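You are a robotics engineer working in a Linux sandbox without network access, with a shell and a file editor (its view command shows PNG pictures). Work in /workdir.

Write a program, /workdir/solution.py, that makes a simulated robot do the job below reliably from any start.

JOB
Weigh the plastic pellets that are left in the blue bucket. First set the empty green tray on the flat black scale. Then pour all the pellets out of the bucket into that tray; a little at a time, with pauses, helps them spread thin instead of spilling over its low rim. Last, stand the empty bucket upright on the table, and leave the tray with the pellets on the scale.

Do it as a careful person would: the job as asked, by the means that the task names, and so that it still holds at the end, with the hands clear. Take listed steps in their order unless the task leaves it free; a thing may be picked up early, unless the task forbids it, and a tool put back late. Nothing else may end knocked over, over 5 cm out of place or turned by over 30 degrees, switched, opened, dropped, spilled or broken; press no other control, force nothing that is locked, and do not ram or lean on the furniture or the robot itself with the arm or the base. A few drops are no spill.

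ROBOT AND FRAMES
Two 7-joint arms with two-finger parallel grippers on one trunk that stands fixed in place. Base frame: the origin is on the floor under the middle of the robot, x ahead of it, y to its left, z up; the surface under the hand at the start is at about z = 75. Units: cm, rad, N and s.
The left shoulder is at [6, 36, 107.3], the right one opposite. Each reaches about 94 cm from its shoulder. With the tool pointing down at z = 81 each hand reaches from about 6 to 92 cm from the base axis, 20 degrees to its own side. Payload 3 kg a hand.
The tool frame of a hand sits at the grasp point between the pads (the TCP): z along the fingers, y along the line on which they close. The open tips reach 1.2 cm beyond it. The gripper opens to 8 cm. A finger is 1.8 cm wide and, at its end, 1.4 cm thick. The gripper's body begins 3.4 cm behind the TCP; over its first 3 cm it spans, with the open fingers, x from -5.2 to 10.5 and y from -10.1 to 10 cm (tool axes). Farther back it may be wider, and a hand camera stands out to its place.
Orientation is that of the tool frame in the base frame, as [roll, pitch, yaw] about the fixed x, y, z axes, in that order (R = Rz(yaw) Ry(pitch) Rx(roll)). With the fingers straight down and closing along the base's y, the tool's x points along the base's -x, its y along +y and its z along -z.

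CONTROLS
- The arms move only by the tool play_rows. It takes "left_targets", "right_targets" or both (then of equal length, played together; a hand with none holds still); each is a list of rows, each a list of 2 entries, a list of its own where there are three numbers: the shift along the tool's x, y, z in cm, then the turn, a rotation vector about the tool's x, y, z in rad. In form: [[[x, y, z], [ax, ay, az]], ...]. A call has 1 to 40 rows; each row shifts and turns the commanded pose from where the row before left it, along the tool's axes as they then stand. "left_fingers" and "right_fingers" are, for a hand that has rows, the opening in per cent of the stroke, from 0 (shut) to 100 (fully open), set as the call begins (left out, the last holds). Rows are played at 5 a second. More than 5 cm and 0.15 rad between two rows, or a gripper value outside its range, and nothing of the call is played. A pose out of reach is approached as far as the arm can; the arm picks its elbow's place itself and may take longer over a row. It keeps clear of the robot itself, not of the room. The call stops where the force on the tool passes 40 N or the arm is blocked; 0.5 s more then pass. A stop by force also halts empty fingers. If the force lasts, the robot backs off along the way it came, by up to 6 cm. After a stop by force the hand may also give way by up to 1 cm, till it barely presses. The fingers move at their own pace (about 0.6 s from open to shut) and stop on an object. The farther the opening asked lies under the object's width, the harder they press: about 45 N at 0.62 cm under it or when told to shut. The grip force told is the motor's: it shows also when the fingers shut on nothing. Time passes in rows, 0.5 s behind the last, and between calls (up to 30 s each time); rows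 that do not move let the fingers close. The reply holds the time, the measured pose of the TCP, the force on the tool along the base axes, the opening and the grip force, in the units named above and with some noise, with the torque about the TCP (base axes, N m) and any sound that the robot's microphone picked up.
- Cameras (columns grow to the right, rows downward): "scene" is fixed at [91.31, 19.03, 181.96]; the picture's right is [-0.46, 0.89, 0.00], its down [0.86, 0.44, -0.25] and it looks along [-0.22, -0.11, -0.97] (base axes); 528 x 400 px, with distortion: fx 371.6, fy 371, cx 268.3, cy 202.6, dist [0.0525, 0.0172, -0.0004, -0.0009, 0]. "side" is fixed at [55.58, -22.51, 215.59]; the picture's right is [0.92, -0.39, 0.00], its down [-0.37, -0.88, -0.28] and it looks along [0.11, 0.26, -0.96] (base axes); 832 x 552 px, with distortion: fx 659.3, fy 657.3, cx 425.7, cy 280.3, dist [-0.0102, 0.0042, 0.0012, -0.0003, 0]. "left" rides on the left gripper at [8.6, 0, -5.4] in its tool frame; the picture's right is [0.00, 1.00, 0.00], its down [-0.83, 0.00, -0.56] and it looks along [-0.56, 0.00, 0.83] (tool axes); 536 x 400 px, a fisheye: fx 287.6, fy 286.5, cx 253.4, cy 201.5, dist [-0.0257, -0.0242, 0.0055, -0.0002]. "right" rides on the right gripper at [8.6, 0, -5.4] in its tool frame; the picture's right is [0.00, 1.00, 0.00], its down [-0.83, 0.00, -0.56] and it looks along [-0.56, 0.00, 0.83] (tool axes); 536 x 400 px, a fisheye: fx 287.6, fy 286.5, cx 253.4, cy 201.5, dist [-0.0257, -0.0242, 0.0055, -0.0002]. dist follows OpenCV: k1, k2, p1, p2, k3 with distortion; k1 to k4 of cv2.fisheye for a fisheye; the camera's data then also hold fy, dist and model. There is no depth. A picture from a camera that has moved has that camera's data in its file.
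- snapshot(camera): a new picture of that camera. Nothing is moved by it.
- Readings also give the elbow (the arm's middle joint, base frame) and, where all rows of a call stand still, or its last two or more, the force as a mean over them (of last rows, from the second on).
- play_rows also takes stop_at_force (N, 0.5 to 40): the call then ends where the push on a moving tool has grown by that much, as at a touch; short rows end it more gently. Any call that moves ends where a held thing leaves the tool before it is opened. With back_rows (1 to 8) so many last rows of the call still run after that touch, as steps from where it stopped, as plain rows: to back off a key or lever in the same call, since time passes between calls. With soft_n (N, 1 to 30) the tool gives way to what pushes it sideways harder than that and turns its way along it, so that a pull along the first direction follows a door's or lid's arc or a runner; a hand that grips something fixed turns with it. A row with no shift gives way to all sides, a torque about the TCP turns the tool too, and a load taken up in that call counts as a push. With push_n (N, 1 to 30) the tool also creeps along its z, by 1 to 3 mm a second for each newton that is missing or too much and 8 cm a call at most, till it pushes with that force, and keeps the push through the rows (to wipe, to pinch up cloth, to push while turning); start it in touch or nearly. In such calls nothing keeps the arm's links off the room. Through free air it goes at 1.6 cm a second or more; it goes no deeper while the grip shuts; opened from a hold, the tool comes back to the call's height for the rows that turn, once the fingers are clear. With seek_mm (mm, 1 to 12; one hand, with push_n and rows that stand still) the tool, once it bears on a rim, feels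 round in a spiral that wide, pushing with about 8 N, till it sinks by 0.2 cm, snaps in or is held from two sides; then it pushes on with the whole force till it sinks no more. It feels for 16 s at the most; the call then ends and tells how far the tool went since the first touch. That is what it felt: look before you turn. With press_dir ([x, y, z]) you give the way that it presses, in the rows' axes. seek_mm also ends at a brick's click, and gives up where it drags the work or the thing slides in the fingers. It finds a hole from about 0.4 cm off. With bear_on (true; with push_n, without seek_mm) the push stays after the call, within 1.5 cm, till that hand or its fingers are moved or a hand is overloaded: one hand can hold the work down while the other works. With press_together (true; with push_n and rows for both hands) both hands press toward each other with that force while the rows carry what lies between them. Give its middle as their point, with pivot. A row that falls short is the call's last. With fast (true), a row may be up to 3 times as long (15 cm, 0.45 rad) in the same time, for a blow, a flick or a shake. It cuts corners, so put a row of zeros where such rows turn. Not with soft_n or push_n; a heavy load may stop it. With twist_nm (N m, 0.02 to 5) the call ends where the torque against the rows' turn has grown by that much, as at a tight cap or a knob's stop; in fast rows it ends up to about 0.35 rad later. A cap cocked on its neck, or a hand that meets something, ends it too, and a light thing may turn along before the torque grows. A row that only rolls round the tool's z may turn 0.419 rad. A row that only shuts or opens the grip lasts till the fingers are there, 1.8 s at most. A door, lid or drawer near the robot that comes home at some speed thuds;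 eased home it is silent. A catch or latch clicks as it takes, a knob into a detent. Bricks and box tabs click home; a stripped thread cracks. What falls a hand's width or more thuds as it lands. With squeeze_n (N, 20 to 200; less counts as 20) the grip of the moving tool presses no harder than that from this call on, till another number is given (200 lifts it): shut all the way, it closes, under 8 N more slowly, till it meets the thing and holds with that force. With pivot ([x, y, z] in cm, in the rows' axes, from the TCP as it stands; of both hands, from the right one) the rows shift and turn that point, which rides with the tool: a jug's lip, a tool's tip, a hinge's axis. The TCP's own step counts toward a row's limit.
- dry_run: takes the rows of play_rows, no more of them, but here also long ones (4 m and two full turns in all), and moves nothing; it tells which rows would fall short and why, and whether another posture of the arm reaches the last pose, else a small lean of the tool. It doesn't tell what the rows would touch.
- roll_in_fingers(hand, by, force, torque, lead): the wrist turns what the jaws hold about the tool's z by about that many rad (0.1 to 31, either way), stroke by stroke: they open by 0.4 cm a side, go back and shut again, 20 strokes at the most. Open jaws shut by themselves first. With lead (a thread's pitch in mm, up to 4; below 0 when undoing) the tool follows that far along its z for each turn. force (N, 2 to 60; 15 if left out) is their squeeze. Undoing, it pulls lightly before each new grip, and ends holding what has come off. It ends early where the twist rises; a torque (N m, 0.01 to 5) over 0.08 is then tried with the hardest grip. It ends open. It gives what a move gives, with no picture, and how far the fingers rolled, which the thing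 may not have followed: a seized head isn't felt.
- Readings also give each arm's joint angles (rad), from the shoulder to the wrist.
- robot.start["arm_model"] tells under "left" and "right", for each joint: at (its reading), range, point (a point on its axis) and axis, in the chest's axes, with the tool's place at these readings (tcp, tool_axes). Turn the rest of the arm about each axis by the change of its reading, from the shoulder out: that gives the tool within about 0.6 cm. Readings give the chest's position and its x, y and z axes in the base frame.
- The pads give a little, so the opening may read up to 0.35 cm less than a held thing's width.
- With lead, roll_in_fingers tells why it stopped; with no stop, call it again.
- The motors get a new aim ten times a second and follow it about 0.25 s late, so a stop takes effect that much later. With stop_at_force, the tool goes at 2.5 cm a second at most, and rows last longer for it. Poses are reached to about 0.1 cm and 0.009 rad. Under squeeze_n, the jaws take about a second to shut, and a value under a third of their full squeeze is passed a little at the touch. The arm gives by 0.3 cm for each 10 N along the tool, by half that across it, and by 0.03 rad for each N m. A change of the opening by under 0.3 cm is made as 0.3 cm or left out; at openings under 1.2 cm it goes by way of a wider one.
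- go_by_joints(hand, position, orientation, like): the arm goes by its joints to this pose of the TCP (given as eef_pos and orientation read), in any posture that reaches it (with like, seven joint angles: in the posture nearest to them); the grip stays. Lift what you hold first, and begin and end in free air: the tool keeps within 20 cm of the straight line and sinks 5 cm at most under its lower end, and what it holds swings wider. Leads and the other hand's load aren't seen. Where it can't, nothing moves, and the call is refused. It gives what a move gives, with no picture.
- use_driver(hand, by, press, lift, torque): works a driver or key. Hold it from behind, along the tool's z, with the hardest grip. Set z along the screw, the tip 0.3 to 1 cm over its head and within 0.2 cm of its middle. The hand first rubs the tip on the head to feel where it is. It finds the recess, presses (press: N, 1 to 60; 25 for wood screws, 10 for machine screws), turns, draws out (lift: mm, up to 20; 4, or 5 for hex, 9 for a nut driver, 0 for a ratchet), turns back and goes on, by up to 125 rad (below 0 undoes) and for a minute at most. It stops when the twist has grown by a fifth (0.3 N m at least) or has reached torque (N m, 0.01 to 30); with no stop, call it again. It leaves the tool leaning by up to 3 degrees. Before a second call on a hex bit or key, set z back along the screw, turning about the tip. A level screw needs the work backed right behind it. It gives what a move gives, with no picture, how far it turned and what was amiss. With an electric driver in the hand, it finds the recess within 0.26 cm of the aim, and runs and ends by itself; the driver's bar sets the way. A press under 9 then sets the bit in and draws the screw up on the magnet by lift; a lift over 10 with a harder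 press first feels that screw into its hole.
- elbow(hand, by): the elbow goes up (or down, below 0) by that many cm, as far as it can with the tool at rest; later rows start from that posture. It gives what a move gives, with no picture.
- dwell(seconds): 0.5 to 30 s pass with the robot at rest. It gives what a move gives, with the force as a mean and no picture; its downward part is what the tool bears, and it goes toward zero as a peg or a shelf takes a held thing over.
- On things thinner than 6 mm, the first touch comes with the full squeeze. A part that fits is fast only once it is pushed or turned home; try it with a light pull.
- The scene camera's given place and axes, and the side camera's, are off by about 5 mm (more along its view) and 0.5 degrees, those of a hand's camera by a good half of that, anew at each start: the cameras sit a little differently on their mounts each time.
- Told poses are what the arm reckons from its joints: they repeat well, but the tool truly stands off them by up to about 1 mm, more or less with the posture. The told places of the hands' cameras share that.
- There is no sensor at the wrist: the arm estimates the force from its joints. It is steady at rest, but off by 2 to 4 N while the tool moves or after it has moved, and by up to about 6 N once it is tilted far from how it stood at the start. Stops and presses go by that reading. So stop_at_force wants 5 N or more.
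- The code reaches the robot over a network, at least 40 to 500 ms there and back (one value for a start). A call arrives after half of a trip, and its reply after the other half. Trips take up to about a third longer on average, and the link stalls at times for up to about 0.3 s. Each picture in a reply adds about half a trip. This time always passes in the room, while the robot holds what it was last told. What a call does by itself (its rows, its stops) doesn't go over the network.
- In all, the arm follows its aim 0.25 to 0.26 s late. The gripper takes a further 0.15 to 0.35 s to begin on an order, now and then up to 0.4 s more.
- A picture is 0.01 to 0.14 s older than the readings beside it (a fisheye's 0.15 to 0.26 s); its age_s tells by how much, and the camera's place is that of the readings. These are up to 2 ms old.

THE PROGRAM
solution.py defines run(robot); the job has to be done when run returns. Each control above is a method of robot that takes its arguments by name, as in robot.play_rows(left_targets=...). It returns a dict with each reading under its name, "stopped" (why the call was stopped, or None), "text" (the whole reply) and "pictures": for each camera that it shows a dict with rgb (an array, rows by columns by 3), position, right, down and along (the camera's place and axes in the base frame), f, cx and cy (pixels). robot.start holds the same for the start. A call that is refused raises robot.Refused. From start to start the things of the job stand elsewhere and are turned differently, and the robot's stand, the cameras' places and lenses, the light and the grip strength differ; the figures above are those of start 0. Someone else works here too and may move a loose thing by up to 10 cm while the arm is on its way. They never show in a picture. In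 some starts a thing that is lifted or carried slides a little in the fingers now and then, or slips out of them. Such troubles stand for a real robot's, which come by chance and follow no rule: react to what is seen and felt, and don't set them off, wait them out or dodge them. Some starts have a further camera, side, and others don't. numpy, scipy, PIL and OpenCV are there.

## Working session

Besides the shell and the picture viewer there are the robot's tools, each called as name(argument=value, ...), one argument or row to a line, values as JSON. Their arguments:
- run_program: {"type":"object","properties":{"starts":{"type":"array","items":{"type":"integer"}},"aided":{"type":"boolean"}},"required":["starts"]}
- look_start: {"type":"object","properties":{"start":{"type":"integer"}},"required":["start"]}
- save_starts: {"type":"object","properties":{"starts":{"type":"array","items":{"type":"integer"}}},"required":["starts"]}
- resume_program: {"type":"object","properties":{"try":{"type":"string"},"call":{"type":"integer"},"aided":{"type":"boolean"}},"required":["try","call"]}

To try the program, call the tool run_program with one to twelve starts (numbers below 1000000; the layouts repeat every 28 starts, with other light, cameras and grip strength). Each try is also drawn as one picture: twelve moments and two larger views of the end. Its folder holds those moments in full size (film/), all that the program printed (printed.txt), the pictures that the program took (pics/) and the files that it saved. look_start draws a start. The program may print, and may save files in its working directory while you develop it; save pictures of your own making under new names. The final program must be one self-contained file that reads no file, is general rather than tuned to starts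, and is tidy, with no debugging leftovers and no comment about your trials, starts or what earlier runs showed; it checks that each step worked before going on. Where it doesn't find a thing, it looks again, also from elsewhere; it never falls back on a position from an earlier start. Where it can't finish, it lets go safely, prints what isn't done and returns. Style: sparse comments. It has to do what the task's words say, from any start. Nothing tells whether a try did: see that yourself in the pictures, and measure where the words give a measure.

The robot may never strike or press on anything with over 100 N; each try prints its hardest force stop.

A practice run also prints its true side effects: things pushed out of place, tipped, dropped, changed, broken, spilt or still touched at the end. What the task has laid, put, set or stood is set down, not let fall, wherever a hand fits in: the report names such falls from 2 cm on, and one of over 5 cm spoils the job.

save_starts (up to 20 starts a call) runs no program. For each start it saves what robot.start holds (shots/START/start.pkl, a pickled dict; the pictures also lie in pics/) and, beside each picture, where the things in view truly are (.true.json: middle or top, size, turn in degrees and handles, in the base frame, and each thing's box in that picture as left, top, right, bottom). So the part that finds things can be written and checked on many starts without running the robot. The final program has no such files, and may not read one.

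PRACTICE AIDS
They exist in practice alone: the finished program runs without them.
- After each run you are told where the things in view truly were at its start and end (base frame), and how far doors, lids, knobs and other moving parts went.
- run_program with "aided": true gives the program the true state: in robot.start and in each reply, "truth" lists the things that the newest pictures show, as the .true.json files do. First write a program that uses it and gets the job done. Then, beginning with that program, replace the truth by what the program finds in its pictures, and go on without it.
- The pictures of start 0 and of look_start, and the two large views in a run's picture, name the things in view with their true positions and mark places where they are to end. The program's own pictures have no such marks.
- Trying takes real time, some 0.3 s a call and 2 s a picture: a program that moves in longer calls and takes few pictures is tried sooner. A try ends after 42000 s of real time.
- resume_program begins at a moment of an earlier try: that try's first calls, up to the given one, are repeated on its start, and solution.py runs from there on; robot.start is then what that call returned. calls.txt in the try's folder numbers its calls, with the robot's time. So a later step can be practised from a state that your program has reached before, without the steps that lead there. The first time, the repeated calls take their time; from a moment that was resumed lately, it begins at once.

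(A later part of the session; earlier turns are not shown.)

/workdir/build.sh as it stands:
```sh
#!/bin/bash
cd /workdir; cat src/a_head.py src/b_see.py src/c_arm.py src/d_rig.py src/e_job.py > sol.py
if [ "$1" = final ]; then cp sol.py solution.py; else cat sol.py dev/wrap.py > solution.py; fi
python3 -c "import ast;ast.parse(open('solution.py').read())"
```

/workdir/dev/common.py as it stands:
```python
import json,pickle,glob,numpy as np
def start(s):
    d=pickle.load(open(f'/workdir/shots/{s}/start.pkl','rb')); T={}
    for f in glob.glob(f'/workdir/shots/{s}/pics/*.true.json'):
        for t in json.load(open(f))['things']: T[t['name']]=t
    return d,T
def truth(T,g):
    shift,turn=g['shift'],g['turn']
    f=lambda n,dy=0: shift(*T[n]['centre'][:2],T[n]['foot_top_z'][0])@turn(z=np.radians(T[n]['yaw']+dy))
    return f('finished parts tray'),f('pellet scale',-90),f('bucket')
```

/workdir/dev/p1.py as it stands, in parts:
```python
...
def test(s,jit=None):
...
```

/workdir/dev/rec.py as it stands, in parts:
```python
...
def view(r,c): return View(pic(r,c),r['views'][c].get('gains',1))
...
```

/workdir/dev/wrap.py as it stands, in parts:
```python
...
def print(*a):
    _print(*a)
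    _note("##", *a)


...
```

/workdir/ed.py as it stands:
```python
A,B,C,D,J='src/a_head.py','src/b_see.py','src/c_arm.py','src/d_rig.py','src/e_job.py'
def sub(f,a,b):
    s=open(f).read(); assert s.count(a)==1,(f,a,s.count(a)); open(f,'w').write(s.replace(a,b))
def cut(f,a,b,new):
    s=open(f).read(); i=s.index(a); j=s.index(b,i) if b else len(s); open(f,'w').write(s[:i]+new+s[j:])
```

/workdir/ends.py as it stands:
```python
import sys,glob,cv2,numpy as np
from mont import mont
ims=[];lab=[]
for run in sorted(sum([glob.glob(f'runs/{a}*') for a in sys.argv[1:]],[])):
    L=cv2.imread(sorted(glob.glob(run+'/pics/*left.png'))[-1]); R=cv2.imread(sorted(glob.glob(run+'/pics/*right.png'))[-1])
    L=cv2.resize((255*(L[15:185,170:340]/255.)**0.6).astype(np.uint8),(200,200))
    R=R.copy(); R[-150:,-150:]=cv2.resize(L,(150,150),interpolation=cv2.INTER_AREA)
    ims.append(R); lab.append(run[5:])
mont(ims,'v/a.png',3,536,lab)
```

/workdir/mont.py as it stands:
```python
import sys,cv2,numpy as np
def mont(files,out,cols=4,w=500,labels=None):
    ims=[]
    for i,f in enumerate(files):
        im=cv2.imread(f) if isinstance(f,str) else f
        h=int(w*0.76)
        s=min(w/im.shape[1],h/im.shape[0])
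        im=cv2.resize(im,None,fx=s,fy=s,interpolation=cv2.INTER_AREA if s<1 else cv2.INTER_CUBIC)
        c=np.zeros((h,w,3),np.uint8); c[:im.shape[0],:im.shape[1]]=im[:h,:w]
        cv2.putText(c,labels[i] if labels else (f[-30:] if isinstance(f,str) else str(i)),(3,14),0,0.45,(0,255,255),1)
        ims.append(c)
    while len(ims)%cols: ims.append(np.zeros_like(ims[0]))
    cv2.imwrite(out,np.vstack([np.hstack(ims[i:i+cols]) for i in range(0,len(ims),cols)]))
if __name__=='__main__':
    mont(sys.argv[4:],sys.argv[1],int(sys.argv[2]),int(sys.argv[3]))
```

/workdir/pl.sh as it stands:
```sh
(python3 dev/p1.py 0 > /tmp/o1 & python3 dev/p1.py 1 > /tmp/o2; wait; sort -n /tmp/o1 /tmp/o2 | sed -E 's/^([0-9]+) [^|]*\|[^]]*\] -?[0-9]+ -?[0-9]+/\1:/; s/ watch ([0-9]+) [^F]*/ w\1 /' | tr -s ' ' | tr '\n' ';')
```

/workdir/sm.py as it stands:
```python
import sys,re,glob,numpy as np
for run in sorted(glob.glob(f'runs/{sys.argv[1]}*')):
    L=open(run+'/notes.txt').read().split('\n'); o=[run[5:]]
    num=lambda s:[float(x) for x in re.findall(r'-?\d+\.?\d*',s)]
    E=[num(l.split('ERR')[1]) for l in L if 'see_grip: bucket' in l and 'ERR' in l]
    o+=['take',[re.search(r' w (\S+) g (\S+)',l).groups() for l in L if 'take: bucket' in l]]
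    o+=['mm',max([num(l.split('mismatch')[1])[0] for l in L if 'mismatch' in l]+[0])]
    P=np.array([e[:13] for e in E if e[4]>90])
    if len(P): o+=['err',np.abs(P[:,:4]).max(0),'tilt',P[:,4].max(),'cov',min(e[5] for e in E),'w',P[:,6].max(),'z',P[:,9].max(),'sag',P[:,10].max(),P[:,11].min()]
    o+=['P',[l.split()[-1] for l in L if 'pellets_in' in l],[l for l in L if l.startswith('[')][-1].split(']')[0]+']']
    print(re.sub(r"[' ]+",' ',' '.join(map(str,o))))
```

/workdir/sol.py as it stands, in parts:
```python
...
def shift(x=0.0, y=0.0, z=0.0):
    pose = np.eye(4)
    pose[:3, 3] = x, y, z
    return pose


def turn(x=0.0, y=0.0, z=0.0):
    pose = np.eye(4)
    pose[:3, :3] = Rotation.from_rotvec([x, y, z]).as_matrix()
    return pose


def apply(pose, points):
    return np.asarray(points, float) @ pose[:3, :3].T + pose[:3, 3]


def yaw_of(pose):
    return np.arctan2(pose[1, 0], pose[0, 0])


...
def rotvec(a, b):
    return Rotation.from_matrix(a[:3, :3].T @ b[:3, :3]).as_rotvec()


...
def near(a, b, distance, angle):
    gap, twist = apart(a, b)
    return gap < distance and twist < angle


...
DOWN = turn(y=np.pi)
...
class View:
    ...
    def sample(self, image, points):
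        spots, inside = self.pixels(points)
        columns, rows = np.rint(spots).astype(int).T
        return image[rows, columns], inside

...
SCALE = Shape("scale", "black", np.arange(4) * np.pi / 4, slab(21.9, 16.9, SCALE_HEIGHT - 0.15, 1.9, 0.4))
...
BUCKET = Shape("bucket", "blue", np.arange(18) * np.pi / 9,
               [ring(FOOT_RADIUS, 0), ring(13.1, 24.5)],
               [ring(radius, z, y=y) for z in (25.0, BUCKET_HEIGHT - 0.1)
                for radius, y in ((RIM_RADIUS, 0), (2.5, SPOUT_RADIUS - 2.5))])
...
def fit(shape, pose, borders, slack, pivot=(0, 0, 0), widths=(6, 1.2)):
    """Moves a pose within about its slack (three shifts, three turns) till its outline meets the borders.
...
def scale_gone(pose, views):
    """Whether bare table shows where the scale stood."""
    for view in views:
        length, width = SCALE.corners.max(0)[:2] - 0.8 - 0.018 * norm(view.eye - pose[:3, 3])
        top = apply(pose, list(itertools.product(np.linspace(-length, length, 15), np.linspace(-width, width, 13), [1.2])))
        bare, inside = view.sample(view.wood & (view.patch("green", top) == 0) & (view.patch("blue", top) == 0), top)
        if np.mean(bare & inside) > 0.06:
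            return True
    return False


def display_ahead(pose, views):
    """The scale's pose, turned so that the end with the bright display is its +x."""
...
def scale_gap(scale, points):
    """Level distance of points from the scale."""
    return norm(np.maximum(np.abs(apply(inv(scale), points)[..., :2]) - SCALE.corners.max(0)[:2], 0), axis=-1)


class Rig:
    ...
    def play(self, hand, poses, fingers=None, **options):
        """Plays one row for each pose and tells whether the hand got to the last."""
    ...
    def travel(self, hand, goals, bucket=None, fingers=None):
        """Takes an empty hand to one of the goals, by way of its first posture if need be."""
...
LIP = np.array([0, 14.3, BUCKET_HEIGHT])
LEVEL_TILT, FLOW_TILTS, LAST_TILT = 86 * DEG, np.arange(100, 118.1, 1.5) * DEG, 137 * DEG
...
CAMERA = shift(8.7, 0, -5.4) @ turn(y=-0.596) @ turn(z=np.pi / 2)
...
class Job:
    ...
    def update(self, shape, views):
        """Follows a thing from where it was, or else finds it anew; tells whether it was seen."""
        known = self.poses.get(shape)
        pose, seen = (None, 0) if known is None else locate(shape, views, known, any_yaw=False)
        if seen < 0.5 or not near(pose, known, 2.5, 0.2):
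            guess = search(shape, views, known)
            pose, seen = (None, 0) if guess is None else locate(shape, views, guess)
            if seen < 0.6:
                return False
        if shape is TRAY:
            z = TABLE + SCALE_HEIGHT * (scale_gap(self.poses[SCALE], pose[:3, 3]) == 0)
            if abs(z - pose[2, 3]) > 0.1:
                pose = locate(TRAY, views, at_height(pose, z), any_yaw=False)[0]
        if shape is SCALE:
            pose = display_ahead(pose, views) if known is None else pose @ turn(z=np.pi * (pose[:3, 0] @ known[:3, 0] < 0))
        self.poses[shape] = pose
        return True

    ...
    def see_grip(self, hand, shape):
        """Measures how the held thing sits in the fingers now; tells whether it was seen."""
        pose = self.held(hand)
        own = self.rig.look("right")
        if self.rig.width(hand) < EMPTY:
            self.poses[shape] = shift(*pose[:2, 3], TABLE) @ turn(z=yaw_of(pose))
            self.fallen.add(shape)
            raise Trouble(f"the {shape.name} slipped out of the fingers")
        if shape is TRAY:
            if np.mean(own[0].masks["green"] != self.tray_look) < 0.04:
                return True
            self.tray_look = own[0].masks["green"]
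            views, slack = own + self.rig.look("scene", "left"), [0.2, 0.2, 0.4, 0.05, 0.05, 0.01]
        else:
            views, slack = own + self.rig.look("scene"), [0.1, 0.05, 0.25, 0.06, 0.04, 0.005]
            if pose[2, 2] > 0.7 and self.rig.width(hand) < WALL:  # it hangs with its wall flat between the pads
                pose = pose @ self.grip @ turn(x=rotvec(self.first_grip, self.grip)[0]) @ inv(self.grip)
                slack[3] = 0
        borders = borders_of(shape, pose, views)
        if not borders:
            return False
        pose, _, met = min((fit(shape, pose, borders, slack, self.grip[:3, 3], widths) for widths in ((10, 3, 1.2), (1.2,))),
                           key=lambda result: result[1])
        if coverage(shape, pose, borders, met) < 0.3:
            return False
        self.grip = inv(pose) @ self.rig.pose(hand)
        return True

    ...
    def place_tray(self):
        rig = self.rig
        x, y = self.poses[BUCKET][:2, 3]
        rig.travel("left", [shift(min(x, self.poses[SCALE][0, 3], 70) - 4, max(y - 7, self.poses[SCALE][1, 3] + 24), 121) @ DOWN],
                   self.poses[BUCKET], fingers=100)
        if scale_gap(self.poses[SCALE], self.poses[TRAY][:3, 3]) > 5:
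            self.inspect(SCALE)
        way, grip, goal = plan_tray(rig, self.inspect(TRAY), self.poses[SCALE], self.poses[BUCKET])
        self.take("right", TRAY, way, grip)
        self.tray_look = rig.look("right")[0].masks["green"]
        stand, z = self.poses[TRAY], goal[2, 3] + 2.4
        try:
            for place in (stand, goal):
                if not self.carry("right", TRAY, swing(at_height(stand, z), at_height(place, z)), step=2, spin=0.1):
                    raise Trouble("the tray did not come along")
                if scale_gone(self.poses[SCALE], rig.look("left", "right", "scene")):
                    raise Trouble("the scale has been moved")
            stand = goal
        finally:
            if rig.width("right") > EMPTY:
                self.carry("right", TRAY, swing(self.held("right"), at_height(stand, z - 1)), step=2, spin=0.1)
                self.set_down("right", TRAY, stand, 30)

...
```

```bash
cd /workdir; python3 sm.py 023 2>&1 | cut -c1-260; python3 ends.py 023; grep -h "tray\|##" runs/023_start503/notes.txt | sed -n 1,22p | cut -c1-170
```

```text
023_start503 take [( 0.4 , 38.6 )] mm 0.0 err [0.3 0.7 0.3 1. ] tilt 137.0 cov 0.75 w 0.4 z 24.1 sag 2.0 -1.0 P [ 0 , 0 , 0.57 ] [231 320s]
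023_start513 take [( 0.38 , 34.5 )] mm 0.263 err [1. 0.4 0.2 1. ] tilt 137.0 cov 0.71 w 0.42 z 23.7 sag 2.0 -1.0 P [ 0 , 0 , 0.60 ] [221 319s]
023_start526 take [( 0.39 , 21.9 ), ( 0.39 , 20.9 )] mm 0.0 err [0.8 0.6 0.4 1. ] tilt 138.0 cov 0.58 w 0.82 z 24.2 sag 14.0 -5.0 P [ 0 , 0 , 0.62 ] [257 289s]
023_start528 take [( 0.39 , 43.1 )] mm 0.0 err [0.4 0.3 0.2 1. ] tilt 138.0 cov 0.62 w 0.41 z 23.9 sag 2.0 -2.0 P [ 0 , 0 , 0.55 ] [201 230s]
023_start535 take [( 0.49 , 25.3 )] mm 0.0 err [0.4 1. 0.6 4. ] tilt 137.0 cov 0.71 w 0.73 z 24.5 sag 11.0 -4.0 P [ 0 , 0 , 0.52 ] [207 281s]
023_start545 take [( 0.4 , 23.5 ), ( 0.4 , 22.7 )] mm 0.0 err [0.6 1.3 0.9 1. ] tilt 138.0 cov 0.71 w 0.53 z 24.9 sag 6.0 -5.0 P [ 0 , 0 , 0.54 ] [289 327s]
023_start555 take [( 0.38 , 29.2 )] mm 0.0 err [0.4 0.3 0.5 1. ] tilt 137.0 cov 0.58 w 0.53 z 23.0 sag 6.0 -3.0 P [ 0 , 0 , 0.61 ] [223 284s]
023_start66 take [( 0.39 , 21.9 )] mm 0.0 err [0.9 0.8 0.6 2. ] tilt 137.0 cov 0.75 w 0.55 z 24.4 sag 6.0 -10.0 P [ 0 , 0 , 0.58 ] [201 296s]
[0 0s] update: tray [ 62.9 -28.   77. ] yaw -0 tilt 0.0 ERR [-0.1  0.   0. ] -0 tilt 0 cov 1.0
[7 12s] update: tray [ 63.2 -28.   77. ] yaw 0 tilt 0.0 ERR [0.2 0.  0. ] 0 tilt 0 cov 1.0
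[7 12s] plan_tray: [ 0.  -6.8  2. ] [-1.  0. -0.] goal yaw 9
[10 17s] confirm: tray [ 62.9 -28.1  77. ] yaw 0 tilt 0.0 ERR [-0.1 -0.1  0. ] 0 tilt 0 cov 0.96
[18 30s] take: tray [ 62.9 -28.1  77. ] yaw 0 tilt 0.0 ERR [-0.1 -0.1  0. ] 0 tilt 0 w 0.31 g 39.0
## Starting over: the tray slipped out of the fingers
[30 42s] update: tray [ 62.9 -28.3  77. ] yaw 0 tilt 0.0 ERR [-0.  -0.1  0. ] 0 tilt 0 cov 1.0
[37 55s] update: tray [ 63.1 -28.2  77. ] yaw 0 tilt 0.0 ERR [ 0.2 -0.   0. ] 0 tilt 0 cov 1.0
[37 55s] plan_tray: [ 0.  -6.8  2. ] [-1.  0. -0.] goal yaw 9
[40 60s] confirm: tray [ 62.9 -28.3  77. ] yaw 0 tilt 0.0 ERR [-0.  -0.1  0. ] 0 tilt 0 cov 0.96
[48 74s] take: tray [ 62.9 -28.3  77. ] yaw 0 tilt 0.0 ERR [-0.  -0.1  0. ] 0 tilt 0 w 0.31 g 38.7
[53 79s] see_grip: tray [ 62.9 -28.3  81.1] yaw 0 tilt 0.1 ERR [-0.  -0.1 -0.1] 0 tilt 0 cov 0.88 w 0.31 grip [ 0.  -6.8  2. ]
[58 86s] see_grip: tray [55.5  1.2 81.2] yaw 9 tilt 0.2 ERR [ 0.  -0.1 -0. ] 0 tilt 0 cov 0.88 w 0.31 grip [ 0.  -6.8  2. ]
[63 91s] see_grip: tray [55.5  1.3 80.2] yaw 9 tilt 0.2 ERR [-0.1 -0.  -0. ] 0 tilt 0 cov 0.88 w 0.31 grip [ 0.  -6.8  2. ]
[70 102s] update: tray [55.6  1.1 78.8] yaw 9 tilt 0.0 ERR [-0.1 -0.3  0. ] 0 tilt 0 cov 1.0
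[93 137s] update: tray [55.3  0.9 78.8] yaw 9 tilt 0.0 ERR [-0.4 -0.5  0. ] 0 tilt 0 cov 1.0
[97 142s] update: tray [55.3  0.9 78.8] yaw 10 tilt 0.0 ERR [-0.4 -0.5  0. ] 1 tilt 0 cov 1.0
[101 148s] update: tray [55.2  0.9 78.8] yaw 10 tilt 0.0 ERR [-0.5 -0.5  0. ] 1 tilt 0 cov 1.0
[105 154s] update: tray [55.2  0.9 78.8] yaw 10 tilt 0.0 ERR [-0.5 -0.5  0. ] 1 tilt 0 cov 0.79
[109 160s] update: tray [55.3  1.2 78.8] yaw 11 tilt 0.0 ERR [-0.4 -0.2  0. ] 2 tilt 0 cov 0.58
[113 166s] update: tray [55.3  1.1 78.8] yaw 10 tilt 0.0 ERR [-0.4 -0.3  0. ] 1 tilt 0 cov 0.54
[231 320s] update: tray [55.6  1.1 78.8] yaw 9 tilt 0.0 ERR [-0.1 -0.3  0. ] 0 tilt 0 cov 1.0
```

View /workdir/v/a.png

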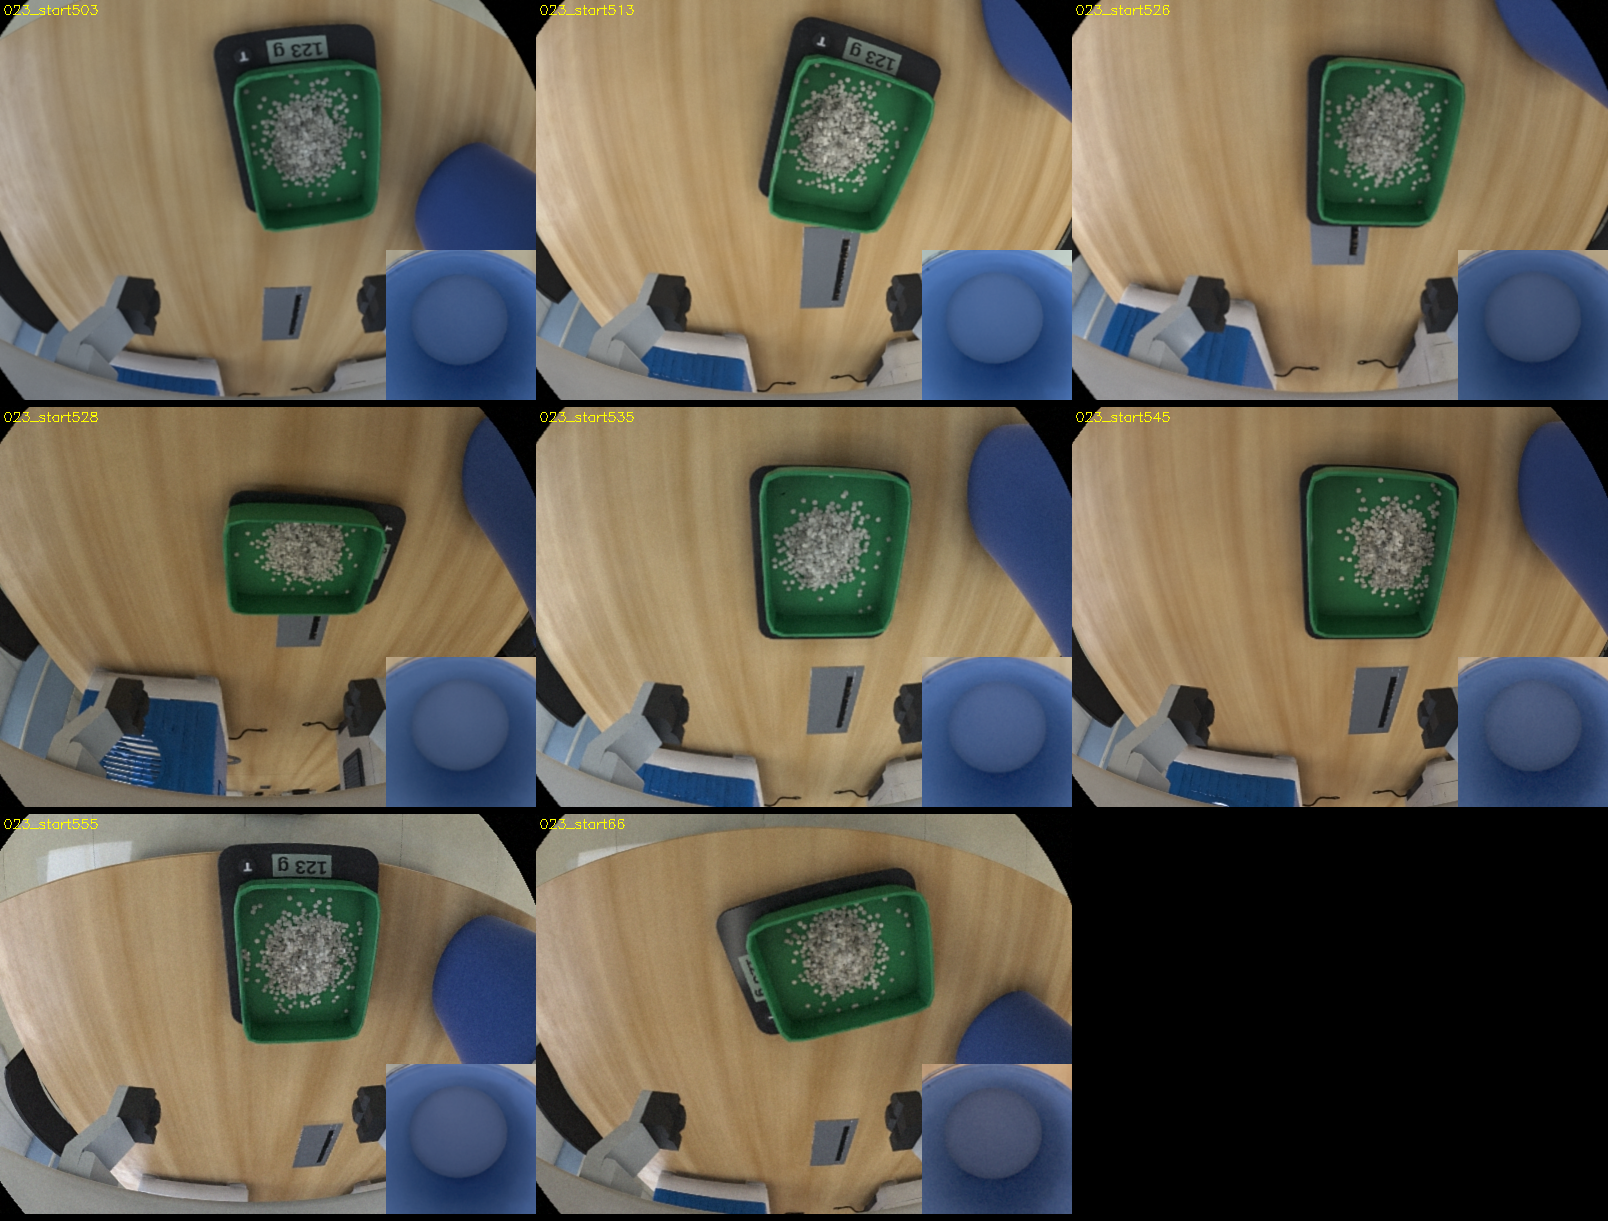

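```bash
cd /workdir && cat > dev/p3.py <<'E'
from p1 import *
for rep in range(3):
  for s in range(int(sys.argv[1]),28,2):
    rng=np.random.default_rng(s*10+rep)
    def jit(*P):
        P=list(P)
        for _ in range(50):
            a=rng.uniform(0,7); r=rng.uniform(6,10); Q=list(P)
            Q[rep]=shift(r*np.cos(a),r*np.sin(a))@P[rep]@turn(z=rng.uniform(-0.5,0.5))
            if scale_gap(Q[1],Q[2][:3,3])>13 and scale_gap(Q[1],Q[0][:3,3])>10: return Q
        return P
    print('rep',rep,end=' '); test(s,jit)
E
(python3 dev/p3.py 0 > /tmp/o1 2>&1 & python3 dev/p3.py 1 > /tmp/o2 2>&1; wait; cat /tmp/o1 /tmp/o2 | grep -c rep; grep -h "FAIL\|Error" /tmp/o1 /tmp/o2 | cut -c1-220); python3 -m pyflakes sol.py 2>&1 | head; python3 - <<'E'
import re,ast
s=open('/workdir/sol.py').read()
names={n.name for n in ast.walk(ast.parse(s)) if isinstance(n,(ast.FunctionDef,ast.ClassDef))}|set(re.findall(r'\b[A-Z_]{3,}\b',s))|set(re.findall(r'self\.(\w+)',s))
print([n for n in names if len(re.findall(r'\b'+n+r'\b',s))<2])
print(sum(len(l)>120 for l in s.split('\n')), max(map(len,s.split('\n'))))
E
```

```text
84
rep 1 20 [89.  12.1] [75. 35.] 0 FAIL Trouble("the tray can't be brought onto the scale") 1
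rep 1 24 [86.8  8.2] [70. 30.] 0 FAIL Trouble("the tray can't be brought onto the scale") 1
rep 1 5 [87.7  4.9] [65. 30.] 0 FAIL Trouble("the tray can't be brought onto the scale") 1
python3.13: No module named pyflakes
['run', 'INTER_LINEAR', 'MORPH_OPEN']
17 134
```

```bash
cd /workdir && awk 'length>120 {print FILENAME":"FNR": "$0}' src/*.py
```

```text
src/b_see.py:77:             keep &= cv2.dilate(self.wood.astype(np.uint8), np.ones((7, 7), np.uint8))[tuple(spots.astype(int).T[::-1])] > 0
src/b_see.py:253:         top = apply(pose, list(itertools.product(np.linspace(-length, length, 15), np.linspace(-width, width, 13), [1.2])))
src/b_see.py:268:             around = [np.median(view.sample(view.rgb, apply(guess, spots * [1, 0.3, 1] + [0, y, 0]))[0]) for y in (-6, 6)]
src/d_rig.py:50:         rows = [[apply(inv(a), b[:3, 3]).tolist(), rotvec(a, b).tolist()] for a, b in zip([self.aim[hand], *poses], poses)]
src/e_job.py:54:         lip = (1 - share) * apply(stand, LIP) + share * apply(end, LIP) + pull * np.sin(np.pi * share) * np.array([-0.9, 0.4, 0])
src/e_job.py:55:         pose = shift(*lip) @ turn(z=yaw_of(stand) * (1 - share) + yaw * share) @ turn(x=-LEVEL_TILT * share) @ shift(*-LIP)
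src/e_job.py:63:     places = [(x, y)] + [(x + step, y + side) for step in (4, 9, 14) for side in (0, 5 * np.sign(35 - y)) if x + step < 66]
src/e_job.py:126:         gap = min(bucket_gap(buckets, points, 6).min(), (norm(centres[..., None, :] - points, axis=-1) - radii[:, None]).min() - 9)
src/e_job.py:141:         self.done = dict.fromkeys(["tray on the scale", "all pellets in the tray", "bucket upright on the table"], False)
src/e_job.py:157:             pose = display_ahead(pose, views) if known is None else pose @ turn(z=np.pi * (pose[:3, 0] @ known[:3, 0] < 0))
src/e_job.py:186:             places = [(12, side, 106, 0), (12, side + 6, 108, 0), (20, side, 106, 0.2), (26, side + 6, 106, 0.35), (12, side, 120, 0)]
src/e_job.py:187:         goals = [shift(x - back, y - side, z) @ DOWN @ turn(y=-lean) @ shift(*-CAMERA[:3, 3]) for back, side, z, lean in places]
src/e_job.py:211:             pose, _, met = fit(shape, known, borders, (1, 1, 0, 0, 0, 0.02 if shape is BUCKET else 0.1), widths=(15, 5, 1.5))
src/e_job.py:271:         pose, _, met = min((fit(shape, pose, borders, slack, self.grip[:3, 3], widths) for widths in ((10, 3, 1.2), (1.2,))),
src/e_job.py:290:         rig.travel("left", [shift(min(x, self.poses[SCALE][0, 3], 70) - 4, max(y - 7, self.poses[SCALE][1, 3] + 24), 121) @ DOWN],
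src/e_job.py:337:         self.rig.travel("right", [shift(45, -25, 108) @ turn(z=angle) @ DOWN for angle in (1.2, 0.6, 0)], self.poses[BUCKET])
src/e_job.py:396:             if not self.rig.play("left", [shift(*side * stroke) @ self.rig.aim["left"] for side in (1, -1) * 4 + (0, 0)]):
```

```bash
cd /workdir && python3 - <<'E'
from ed import *
sub(B,'''            keep &= cv2.dilate(self.wood.astype(np.uint8), np.ones((7, 7), np.uint8))[tuple(spots.astype(int).T[::-1])] > 0
''','''            by_wood = cv2.dilate(self.wood.astype(np.uint8), np.ones((7, 7), np.uint8)) > 0
            keep &= by_wood[tuple(spots.astype(int).T[::-1])]
''')
sub(B,'''        top = apply(pose, list(itertools.product(np.linspace(-length, length, 15), np.linspace(-width, width, 13), [1.2])))
''','''        top = apply(pose, [(x * length, y * width, 1.2) for x in np.linspace(-1, 1, 15) for y in np.linspace(-1, 1, 13)])
'''.replace('np.linspace(-1, 1, 15) for y in np.linspace(-1, 1, 13)','steps for y in steps'))
sub(B,'''    """Whether bare table shows where the scale stood."""
''','''    """Whether bare table shows where the scale stood."""
    steps = np.linspace(-1, 1, 14)
''')
sub(B,'''            around = [np.median(view.sample(view.rgb, apply(guess, spots * [1, 0.3, 1] + [0, y, 0]))[0]) for y in (-6, 6)]
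''','''            around = [np.median(view.sample(view.rgb, apply(guess, spots * [1, 0.3, 1] + [0, y, 0]))[0])
                      for y in (-6, 6)]
''')
sub(D,'''rotvec(a, b).tolist()] for a, b in zip''','''rotvec(a, b).tolist()]
                for a, b in zip''')
sub(J,'''        lip = (1 - share) * apply(stand, LIP) + share * apply(end, LIP) + pull * np.sin(np.pi * share) * np.array([-0.9, 0.4, 0])
        pose = shift(*lip) @ turn(z=yaw_of(stand) * (1 - share) + yaw * share) @ turn(x=-LEVEL_TILT * share) @ shift(*-LIP)
''','''        bend = pull * np.sin(np.pi * share) * np.array([-0.9, 0.4, 0])
        lip = (1 - share) * apply(stand, LIP) + share * apply(end, LIP) + bend
        heading = (1 - share) * yaw_of(stand) + share * yaw
        pose = shift(*lip) @ turn(z=heading) @ turn(x=-LEVEL_TILT * share) @ shift(*-LIP)
''')
sub(J,'''for step in (4, 9, 14) for side in (0, 5 * np.sign(35 - y)) if x + step < 66]''','''for step in (4, 9, 14) if x + step < 66
                         for side in (0, 5 * np.sign(35 - y))]''')
sub(J,'''6).min(), (norm(centres''','''6).min(),
                  (norm(centres''')
sub(J,'''dict.fromkeys(["tray on the scale", "all pellets in the tray", "bucket upright on the table"], False)''','''dict.fromkeys(["tray on the scale", "all pellets in the tray", "empty bucket stood up"], False)''')
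sub(J,'''        if shape is SCALE:
            pose = display_ahead(pose, views) if known is None else pose @ turn(z=np.pi * (pose[:3, 0] @ known[:3, 0] < 0))
''','''        if shape is SCALE and known is None:
            pose = display_ahead(pose, views)
        elif shape is SCALE and not near(pose, known, np.inf, np.pi / 2):
            pose = pose @ turn(z=np.pi)
''')
sub(J,'''(20, side, 106, 0.2), (26, side + 6''','''(20, side, 106, 0.2),
                      (26, side + 6''')
sub(J,'''shift(*-CAMERA[:3, 3]) for back''','''shift(*-CAMERA[:3, 3])
                 for back''')
sub(J,'''            pose, _, met = fit(shape, known, borders, (1, 1, 0, 0, 0, 0.02 if shape is BUCKET else 0.1), widths=(15, 5, 1.5))
''','''            slack = (1, 1, 0, 0, 0, 0.02 if shape is BUCKET else 0.1)
            pose, _, met = fit(shape, known, borders, slack, widths=(15, 5, 1.5))
''')
sub(J,''' widths) for widths in ((10, 3, 1.2), (1.2,))),
                           key=''',''' widths)
                            for widths in ((10, 3, 1.2), (1.2,))), key=''')
sub(J,'''        x, y = self.poses[BUCKET][:2, 3]
        rig.travel("left", [shift(min(x, self.poses[SCALE][0, 3], 70) - 4, max(y - 7, self.poses[SCALE][1, 3] + 24), 121) @ DOWN],
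                   self.poses[BUCKET], fingers=100)
''','''        bucket, scale = self.poses[BUCKET][:2, 3], self.poses[SCALE][:2, 3]
        lookout = shift(min(bucket[0], scale[0], 70) - 4, max(bucket[1] - 7, scale[1] + 24), 121) @ DOWN
        rig.travel("left", [lookout], self.poses[BUCKET], fingers=100)
''')
sub(J,'''        self.rig.travel("right", [shift(45, -25, 108) @ turn(z=angle) @ DOWN for angle in (1.2, 0.6, 0)], self.poses[BUCKET])
''','''        lookouts = [shift(45, -25, 108) @ turn(z=angle) @ DOWN for angle in (1.2, 0.6, 0)]
        self.rig.travel("right", lookouts, self.poses[BUCKET])
''')
sub(J,'''            if not self.rig.play("left", [shift(*side * stroke) @ self.rig.aim["left"] for side in (1, -1) * 4 + (0, 0)]):
''','''            shake = [shift(*side * stroke) @ self.rig.aim["left"] for side in (1, -1) * 4 + (0, 0)]
            if not self.rig.play("left", shake):
''')
sub(J,'''!= self.tray_look) < 0.04:''','''!= self.tray_look) < 0.04:  # it has not slid''')
E
./build.sh final; awk 'length>120' solution.py; bash pl.sh | tr ';' '\n' | grep -c FAIL; cmp sol.py solution.py && wc solution.py
```

```text
0
 1045  6332 52247 solution.py
```

run_program(
  starts=[1008,1009,1010,1011,1012,1013,1014,1015,1016,1017,1018,1019],
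)

```text
start 1008: the program ran to its end; ended at 244 s after 201 calls; force stops 0; side effects: none; picture: runs/024_start1008/film.png
truly, at the start (base frame, cm): finished parts tray middle [73.0, -23.0, 77.0], turned 0.0 degrees; pellet scale middle [73.1, 9.5, 75.9], turned 91.0 degrees; bucket middle [75.0, 35.0, 88.2], turned 0.0 degrees; aisle row first table top top [144.0, 7.0, 75.0], turned 0.0 degrees; bucket handle middle [75.0, 21.7, 98.8], turned to 93.0 degrees (shut 93.0, open -93.0)
truly, at the end (base frame, cm): finished parts tray middle [71.3, 9.2, 78.8], turned 1.0 degrees; pellet scale middle [73.1, 9.5, 75.9], turned 91.0 degrees; bucket middle [73.9, 34.8, 88.2], turned 1.0 degrees; aisle row first table top top [144.0, 7.0, 75.0], turned 0.0 degrees; bucket handle middle [74.0, 21.6, 98.8], turned to 93.0 degrees (shut 93.0, open -93.0); pellet scale tare button middle [81.6, 15.1, 76.9], slid to -0.0 (shut 0.0, open 0.2)
truly, parts that move: bucket handle turns from 93 (shut) to -93 (open) degrees: 93 at the start, 87.5 to 93 on the way, 93 at the end; pellet scale tare button slides from 0 (shut) to 2 (open) mm: -0 at the start, -0 to -0 on the way, -0 at the end
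Done.

start 1009: the program ran to its end; ended at 246 s after 201 calls; force stops 0; side effects: none; picture: runs/024_start1009/film.png
truly, at the start (base frame, cm): finished parts tray middle [73.0, -28.0, 77.0], turned 0.0 degrees; pellet scale middle [75.0, -2.0, 75.9], turned 90.0 degrees; bucket middle [63.3, 29.9, 88.2], turned 85.0 degrees; aisle row first table top top [144.0, 2.0, 75.0], turned 0.0 degrees; bucket handle middle [76.5, 28.7, 98.8], turned to 93.0 degrees (shut 93.0, open -93.0)
truly, at the end (base frame, cm): finished parts tray middle [73.3, -1.8, 78.8], turned 0.0 degrees; pellet scale middle [75.0, -2.0, 75.9], turned 90.0 degrees; bucket middle [62.1, 30.3, 88.2], turned 0.0 degrees; aisle row first table top top [144.0, 2.0, 75.0], turned 0.0 degrees; bucket handle middle [62.1, 17.1, 98.8], turned to 93.0 degrees (shut 93.0, open -93.0); pellet scale tare button middle [83.6, 3.5, 76.9], slid to -0.0 (shut 0.0, open 0.2)
truly, parts that move: bucket handle turns from 93 (shut) to -93 (open) degrees: 93 at the start, 87.5 to 93 on the way, 93 at the end; pellet scale tare button slides from 0 (shut) to 2 (open) mm: -0 at the start, -0 to -0 on the way, -0 at the end
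Done.

start 1010: the program ran to its end; ended at 232 s after 201 calls; force stops 0; side effects: none; picture: runs/024_start1010/film.png
truly, at the start (base frame, cm): finished parts tray middle [73.0, -28.0, 77.0], turned 0.0 degrees; pellet scale middle [65.7, 3.0, 75.9], turned 73.0 degrees; bucket middle [75.0, 30.0, 88.2], turned 0.0 degrees; aisle row first table top top [144.0, 2.0, 75.0], turned 0.0 degrees; bucket handle middle [75.0, 16.7, 98.8], turned to 93.0 degrees (shut 93.0, open -93.0); pellet scale tare button middle [75.5, 5.8, 76.9], slid to -0.0 (shut 0.0, open 0.2)
truly, at the end (base frame, cm): finished parts tray middle [63.9, 3.4, 78.8], turned -17.0 degrees; pellet scale middle [65.7, 3.0, 75.9], turned 73.0 degrees; bucket middle [74.6, 30.1, 88.2], turned 0.0 degrees; aisle row first table top top [144.0, 2.0, 75.0], turned 0.0 degrees; bucket handle middle [74.6, 16.8, 98.8], turned to 93.0 degrees (shut 93.0, open -93.0); pellet scale tare button middle [75.5, 5.8, 76.9], slid to -0.0 (shut 0.0, open 0.2)
truly, parts that move: bucket handle turns from 93 (shut) to -93 (open) degrees: 93 at the start, 87.5 to 93 on the way, 93 at the end; pellet scale tare button slides from 0 (shut) to 2 (open) mm: -0 at the start, -0 to -0 on the way, -0 at the end
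Done.

start 1011: the program ran to its end; ended at 237 s after 201 calls; force stops 0; side effects: none; picture: runs/024_start1011/film.png
truly, at the start (base frame, cm): finished parts tray middle [68.0, -33.0, 77.0], turned 0.0 degrees; pellet scale middle [70.0, -7.0, 75.9], turned 90.0 degrees; bucket middle [58.7, 20.0, 88.2], turned -85.0 degrees; aisle row first table top top [139.0, -3.0, 75.0], turned 0.0 degrees; bucket handle middle [45.5, 18.9, 98.8], turned to 93.0 degrees (shut 93.0, open -93.0)
truly, at the end (base frame, cm): finished parts tray middle [68.3, -7.0, 78.8], turned 0.0 degrees; pellet scale middle [70.0, -7.0, 75.9], turned 90.0 degrees; bucket middle [57.5, 20.5, 88.2], turned 0.0 degrees; aisle row first table top top [139.0, -3.0, 75.0], turned 0.0 degrees; bucket handle middle [57.5, 7.2, 98.8], turned to 93.0 degrees (shut 93.0, open -93.0); pellet scale tare button middle [78.6, -1.5, 76.9], slid to -0.0 (shut 0.0, open 0.2)
truly, parts that move: bucket handle turns from 93 (shut) to -93 (open) degrees: 93 at the start, 87.5 to 93 on the way, 93 at the end; pellet scale tare button slides from 0 (shut) to 2 (open) mm: -0 at the start, -0 to -0 on the way, -0 at the end
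Done.

start 1012: the program ran to its end; ended at 295 s after 248 calls; force stops 0; side effects: none; picture: runs/024_start1012/film.png
truly, at the start (base frame, cm): finished parts tray middle [73.0, -28.0, 77.0], turned 0.0 degrees; pellet scale middle [62.0, 1.3, 75.9], turned -1.0 degrees; bucket middle [75.0, 30.0, 88.2], turned 0.0 degrees; aisle row first table top top [144.0, 2.0, 75.0], turned 0.0 degrees; bucket handle middle [75.0, 16.7, 98.8], turned to 93.0 degrees (shut 93.0, open -93.0)
truly, at the end (base frame, cm): finished parts tray middle [61.8, 3.2, 78.8], turned 89.0 degrees; pellet scale middle [62.0, 1.3, 75.9], turned -1.0 degrees; bucket middle [75.5, 30.5, 88.2], turned -1.0 degrees; aisle row first table top top [144.0, 2.0, 75.0], turned 0.0 degrees; pellet scale tare button middle [67.4, -7.4, 76.9], slid to -0.0 (shut 0.0, open 0.2); bucket handle middle [75.2, 17.3, 98.8], turned to 93.0 degrees (shut 93.0, open -93.0)
truly, parts that move: bucket handle turns from 93 (shut) to -93 (open) degrees: 93 at the start, 83.4 to 93 on the way, 93 at the end; pellet scale tare button slides from 0 (shut) to 2 (open) mm: -0 at the start, -0 to -0 on the way, -0 at the end
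Starting over: the bucket has slid down to its rim
Done.

start 1013: the program ran to its end; ended at 265 s after 201 calls; force stops 0; side effects: none; picture: runs/024_start1013/film.png
truly, at the start (base frame, cm): finished parts tray middle [63.0, -28.0, 77.0], turned 0.0 degrees; pellet scale middle [80.8, 2.7, 75.9], turned -115.0 degrees; bucket middle [65.0, 30.0, 88.2], turned 0.0 degrees; aisle row first table top top [134.0, 2.0, 75.0], turned 0.0 degrees; bucket handle middle [65.0, 16.7, 98.8], turned to 93.0 degrees (shut 93.0, open -93.0); pellet scale tare button middle [70.7, 1.3, 76.9], slid to -0.0 (shut 0.0, open 0.2)
truly, at the end (base frame, cm): finished parts tray middle [82.3, 2.3, 78.8], turned -24.0 degrees; pellet scale middle [80.8, 2.7, 75.9], turned -114.0 degrees; bucket middle [63.9, 30.4, 88.2], turned 0.0 degrees; aisle row first table top top [134.0, 2.0, 75.0], turned 0.0 degrees; bucket handle middle [63.9, 17.1, 98.8], turned to 93.0 degrees (shut 93.0, open -93.0); pellet scale tare button middle [70.7, 1.3, 76.9], slid to -0.0 (shut 0.0, open 0.2)
truly, parts that move: bucket handle turns from 93 (shut) to -93 (open) degrees: 93 at the start, 87.4 to 93 on the way, 93 at the end; pellet scale tare button slides from 0 (shut) to 2 (open) mm: -0 at the start, -0 to -0 on the way, -0 at the end
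Done.

start 1014: the program ran to its end; ended at 215 s after 201 calls; force stops 0; side effects: none; picture: runs/024_start1014/film.png
truly, at the start (base frame, cm): finished parts tray middle [68.0, -28.0, 77.0], turned 0.0 degrees; pellet scale middle [52.4, 1.1, 75.9], turned -55.0 degrees; bucket middle [70.0, 30.0, 88.2], turned 0.0 degrees; aisle row first table top top [139.0, 2.0, 75.0], turned 0.0 degrees; bucket handle middle [70.0, 16.7, 98.8], turned to 93.0 degrees (shut 93.0, open -93.0); pellet scale tare button middle [48.5, -8.3, 76.9], slid to -0.0 (shut 0.0, open 0.2)
truly, at the end (base frame, cm): finished parts tray middle [53.9, 1.7, 78.8], turned 34.0 degrees; pellet scale middle [52.4, 1.1, 75.9], turned -55.0 degrees; bucket middle [69.2, 29.6, 88.2], turned 0.0 degrees; aisle row first table top top [139.0, 2.0, 75.0], turned 0.0 degrees; pellet scale tare button middle [48.5, -8.3, 76.9], slid to -0.0 (shut 0.0, open 0.2); bucket handle middle [69.1, 16.4, 98.8], turned to 93.0 degrees (shut 93.0, open -93.0)
truly, parts that move: bucket handle turns from 93 (shut) to -93 (open) degrees: 93 at the start, 86.8 to 93 on the way, 93 at the end; pellet scale tare button slides from 0 (shut) to 2 (open) mm: -0 at the start, -0 to -0 on the way, -0 at the end
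Done.

start 1015: the program ran to its end; ended at 298 s after 228 calls; force stops 1, the hardest at 40 N; side effects: none; picture: runs/024_start1015/film.png
truly, at the start (base frame, cm): finished parts tray middle [68.0, -23.0, 77.0], turned 0.0 degrees; pellet scale middle [78.6, 13.4, 75.9], turned 92.0 degrees; bucket middle [53.9, 44.4, 88.2], turned 160.0 degrees; aisle row first table top top [139.0, 7.0, 75.0], turned 0.0 degrees; bucket handle middle [58.4, 56.9, 98.8], turned to 93.0 degrees (shut 93.0, open -93.0)
truly, at the end (base frame, cm): finished parts tray middle [77.1, 12.7, 78.8], turned 1.0 degrees; pellet scale middle [78.6, 13.4, 75.9], turned 92.0 degrees; bucket middle [57.5, 45.1, 88.2], turned 0.0 degrees; aisle row first table top top [139.0, 7.0, 75.0], turned 0.0 degrees; bucket handle middle [57.5, 31.8, 98.8], turned to 93.0 degrees (shut 93.0, open -93.0); pellet scale tare button middle [87.0, 19.2, 76.9], slid to -0.0 (shut 0.0, open 0.2)
truly, parts that move: bucket handle turns from 93 (shut) to -93 (open) degrees: 93 at the start, 75.2 to 93 on the way, 93 at the end; pellet scale tare button slides from 0 (shut) to 2 (open) mm: -0 at the start, -0 to -0 on the way, -0 at the end
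Done.

start 1016: the program ran to its end; ended at 237 s after 222 calls; force stops 0; side effects: none; picture: runs/024_start1016/film.png
truly, at the start (base frame, cm): finished parts tray middle [68.0, -23.0, 77.0], turned 0.0 degrees; pellet scale middle [59.3, 7.6, 75.9], turned -86.0 degrees; bucket middle [70.0, 35.0, 88.2], turned 0.0 degrees; aisle row first table top top [139.0, 7.0, 75.0], turned 0.0 degrees; bucket handle middle [70.0, 21.7, 98.8], turned to 93.0 degrees (shut 93.0, open -93.0); pellet scale tare button middle [51.1, 1.5, 76.9], slid to -0.0 (shut 0.0, open 0.2)
truly, at the end (base frame, cm): finished parts tray middle [61.3, 7.0, 78.8], turned 4.0 degrees; pellet scale middle [59.3, 7.6, 75.9], turned -86.0 degrees; bucket middle [69.4, 35.0, 88.2], turned 0.0 degrees; aisle row first table top top [139.0, 7.0, 75.0], turned 0.0 degrees; bucket handle middle [69.3, 21.8, 98.8], turned to 93.0 degrees (shut 93.0, open -93.0); pellet scale tare button middle [51.1, 1.5, 76.9], slid to -0.0 (shut 0.0, open 0.2)
truly, parts that move: bucket handle turns from 93 (shut) to -93 (open) degrees: 93 at the start, 87.2 to 93 on the way, 93 at the end; pellet scale tare button slides from 0 (shut) to 2 (open) mm: -0 at the start, -0 to -0 on the way, -0 at the end
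Starting over: the tray is no longer where it was
Done.

start 1017: the program ran to its end; ended at 232 s after 201 calls; force stops 0; side effects: none; picture: runs/024_start1017/film.png
truly, at the start (base frame, cm): finished parts tray middle [73.0, -28.0, 77.0], turned 0.0 degrees; pellet scale middle [77.9, 1.3, 75.9], turned -103.0 degrees; bucket middle [59.1, 28.1, 88.2], turned 4.0 degrees; aisle row first table top top [144.0, 2.0, 75.0], turned 0.0 degrees; bucket handle middle [60.0, 14.9, 98.8], turned to 93.0 degrees (shut 93.0, open -93.0); pellet scale tare button middle [68.3, -2.2, 76.9], slid to -0.0 (shut 0.0, open 0.2)
truly, at the end (base frame, cm): finished parts tray middle [79.8, 1.0, 78.8], turned -13.0 degrees; pellet scale middle [77.9, 1.3, 75.9], turned -103.0 degrees; bucket middle [58.9, 28.2, 88.2], turned 0.0 degrees; aisle row first table top top [144.0, 2.0, 75.0], turned 0.0 degrees; pellet scale tare button middle [68.3, -2.2, 76.9], slid to -0.0 (shut 0.0, open 0.2); bucket handle middle [58.8, 15.0, 98.8], turned to 93.0 degrees (shut 93.0, open -93.0)
truly, parts that move: bucket handle turns from 93 (shut) to -93 (open) degrees: 93 at the start, 87.5 to 93 on the way, 93 at the end; pellet scale tare button slides from 0 (shut) to 2 (open) mm: -0 at the start, -0 to -0 on the way, -0 at the end
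Done.

start 1018: the program ran to its end; ended at 218 s after 201 calls; force stops 0; side effects: none; picture: runs/024_start1018/film.png
truly, at the start (base frame, cm): finished parts tray middle [68.0, -23.0, 77.0], turned 0.0 degrees; pellet scale middle [55.5, 1.9, 75.9], turned 16.0 degrees; bucket middle [70.0, 35.0, 88.2], turned 0.0 degrees; aisle row first table top top [139.0, 7.0, 75.0], turned 0.0 degrees; bucket handle middle [70.0, 21.7, 98.8], turned to 93.0 degrees (shut 93.0, open -93.0); pellet scale tare button middle [63.1, -4.9, 76.9], slid to -0.0 (shut 0.0, open 0.2)
truly, at the end (base frame, cm): finished parts tray middle [55.4, 3.3, 78.8], turned 106.0 degrees; pellet scale middle [55.5, 1.9, 75.9], turned 16.0 degrees; bucket middle [69.6, 34.5, 88.2], turned 0.0 degrees; aisle row first table top top [139.0, 7.0, 75.0], turned 0.0 degrees; pellet scale tare button middle [63.1, -4.9, 76.9], slid to -0.0 (shut 0.0, open 0.2); bucket handle middle [69.5, 21.2, 98.8], turned to 93.0 degrees (shut 93.0, open -93.0)
truly, parts that move: bucket handle turns from 93 (shut) to -93 (open) degrees: 93 at the start, 86.9 to 93 on the way, 93 at the end; pellet scale tare button slides from 0 (shut) to 2 (open) mm: -0 at the start, -0 to -0 on the way, -0 at the end
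Done.

start 1019: the program ran to its end; ended at 315 s after 248 calls; force stops 1, the hardest at 40 N; side effects: none; picture: runs/024_start1019/film.png
truly, at the start (base frame, cm): finished parts tray middle [73.0, -23.0, 77.0], turned 0.0 degrees; pellet scale middle [59.9, 5.5, 75.9], turned -20.0 degrees; bucket middle [62.4, 46.4, 88.2], turned -6.0 degrees; aisle row first table top top [144.0, 7.0, 75.0], turned 0.0 degrees; bucket handle middle [61.0, 33.2, 98.8], turned to 93.0 degrees (shut 93.0, open -93.0); pellet scale tare button middle [62.1, -4.5, 76.9], slid to -0.0 (shut 0.0, open 0.2)
truly, at the end (base frame, cm): finished parts tray middle [60.6, 6.8, 78.8], turned 69.0 degrees; pellet scale middle [59.9, 5.5, 75.9], turned -20.0 degrees; bucket middle [61.2, 44.3, 88.2], turned -1.0 degrees; aisle row first table top top [144.0, 7.0, 75.0], turned 0.0 degrees; pellet scale tare button middle [62.1, -4.5, 76.9], slid to -0.0 (shut 0.0, open 0.2); bucket handle middle [61.1, 31.1, 98.8], turned to 93.0 degrees (shut 93.0, open -93.0)
truly, parts that move: bucket handle turns from 93 (shut) to -93 (open) degrees: 93 at the start, 84 to 93 on the way, 93 at the end; pellet scale tare button slides from 0 (shut) to 2 (open) mm: -0 at the start, -0 to -0 on the way, -0 at the end
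Starting over: the bucket has slid down to its rim
Done.
```

```bash
cd /workdir && python3 ends.py 024; head -5 runs/024_start1015/calls.txt | cut -c1-200; for s in 1015 1019; do echo == $s; grep -n -i -B6 -A6 "40 N\|limit" runs/024_start$s/calls.txt | cut -c1-200; done
```

```text
1 4.3 s play_rows
2 6.8 s play_rows
3 8.0 s dwell
4 8.2 s snapshot
5 11.0 s play_rows
== 1015
== 1019
```

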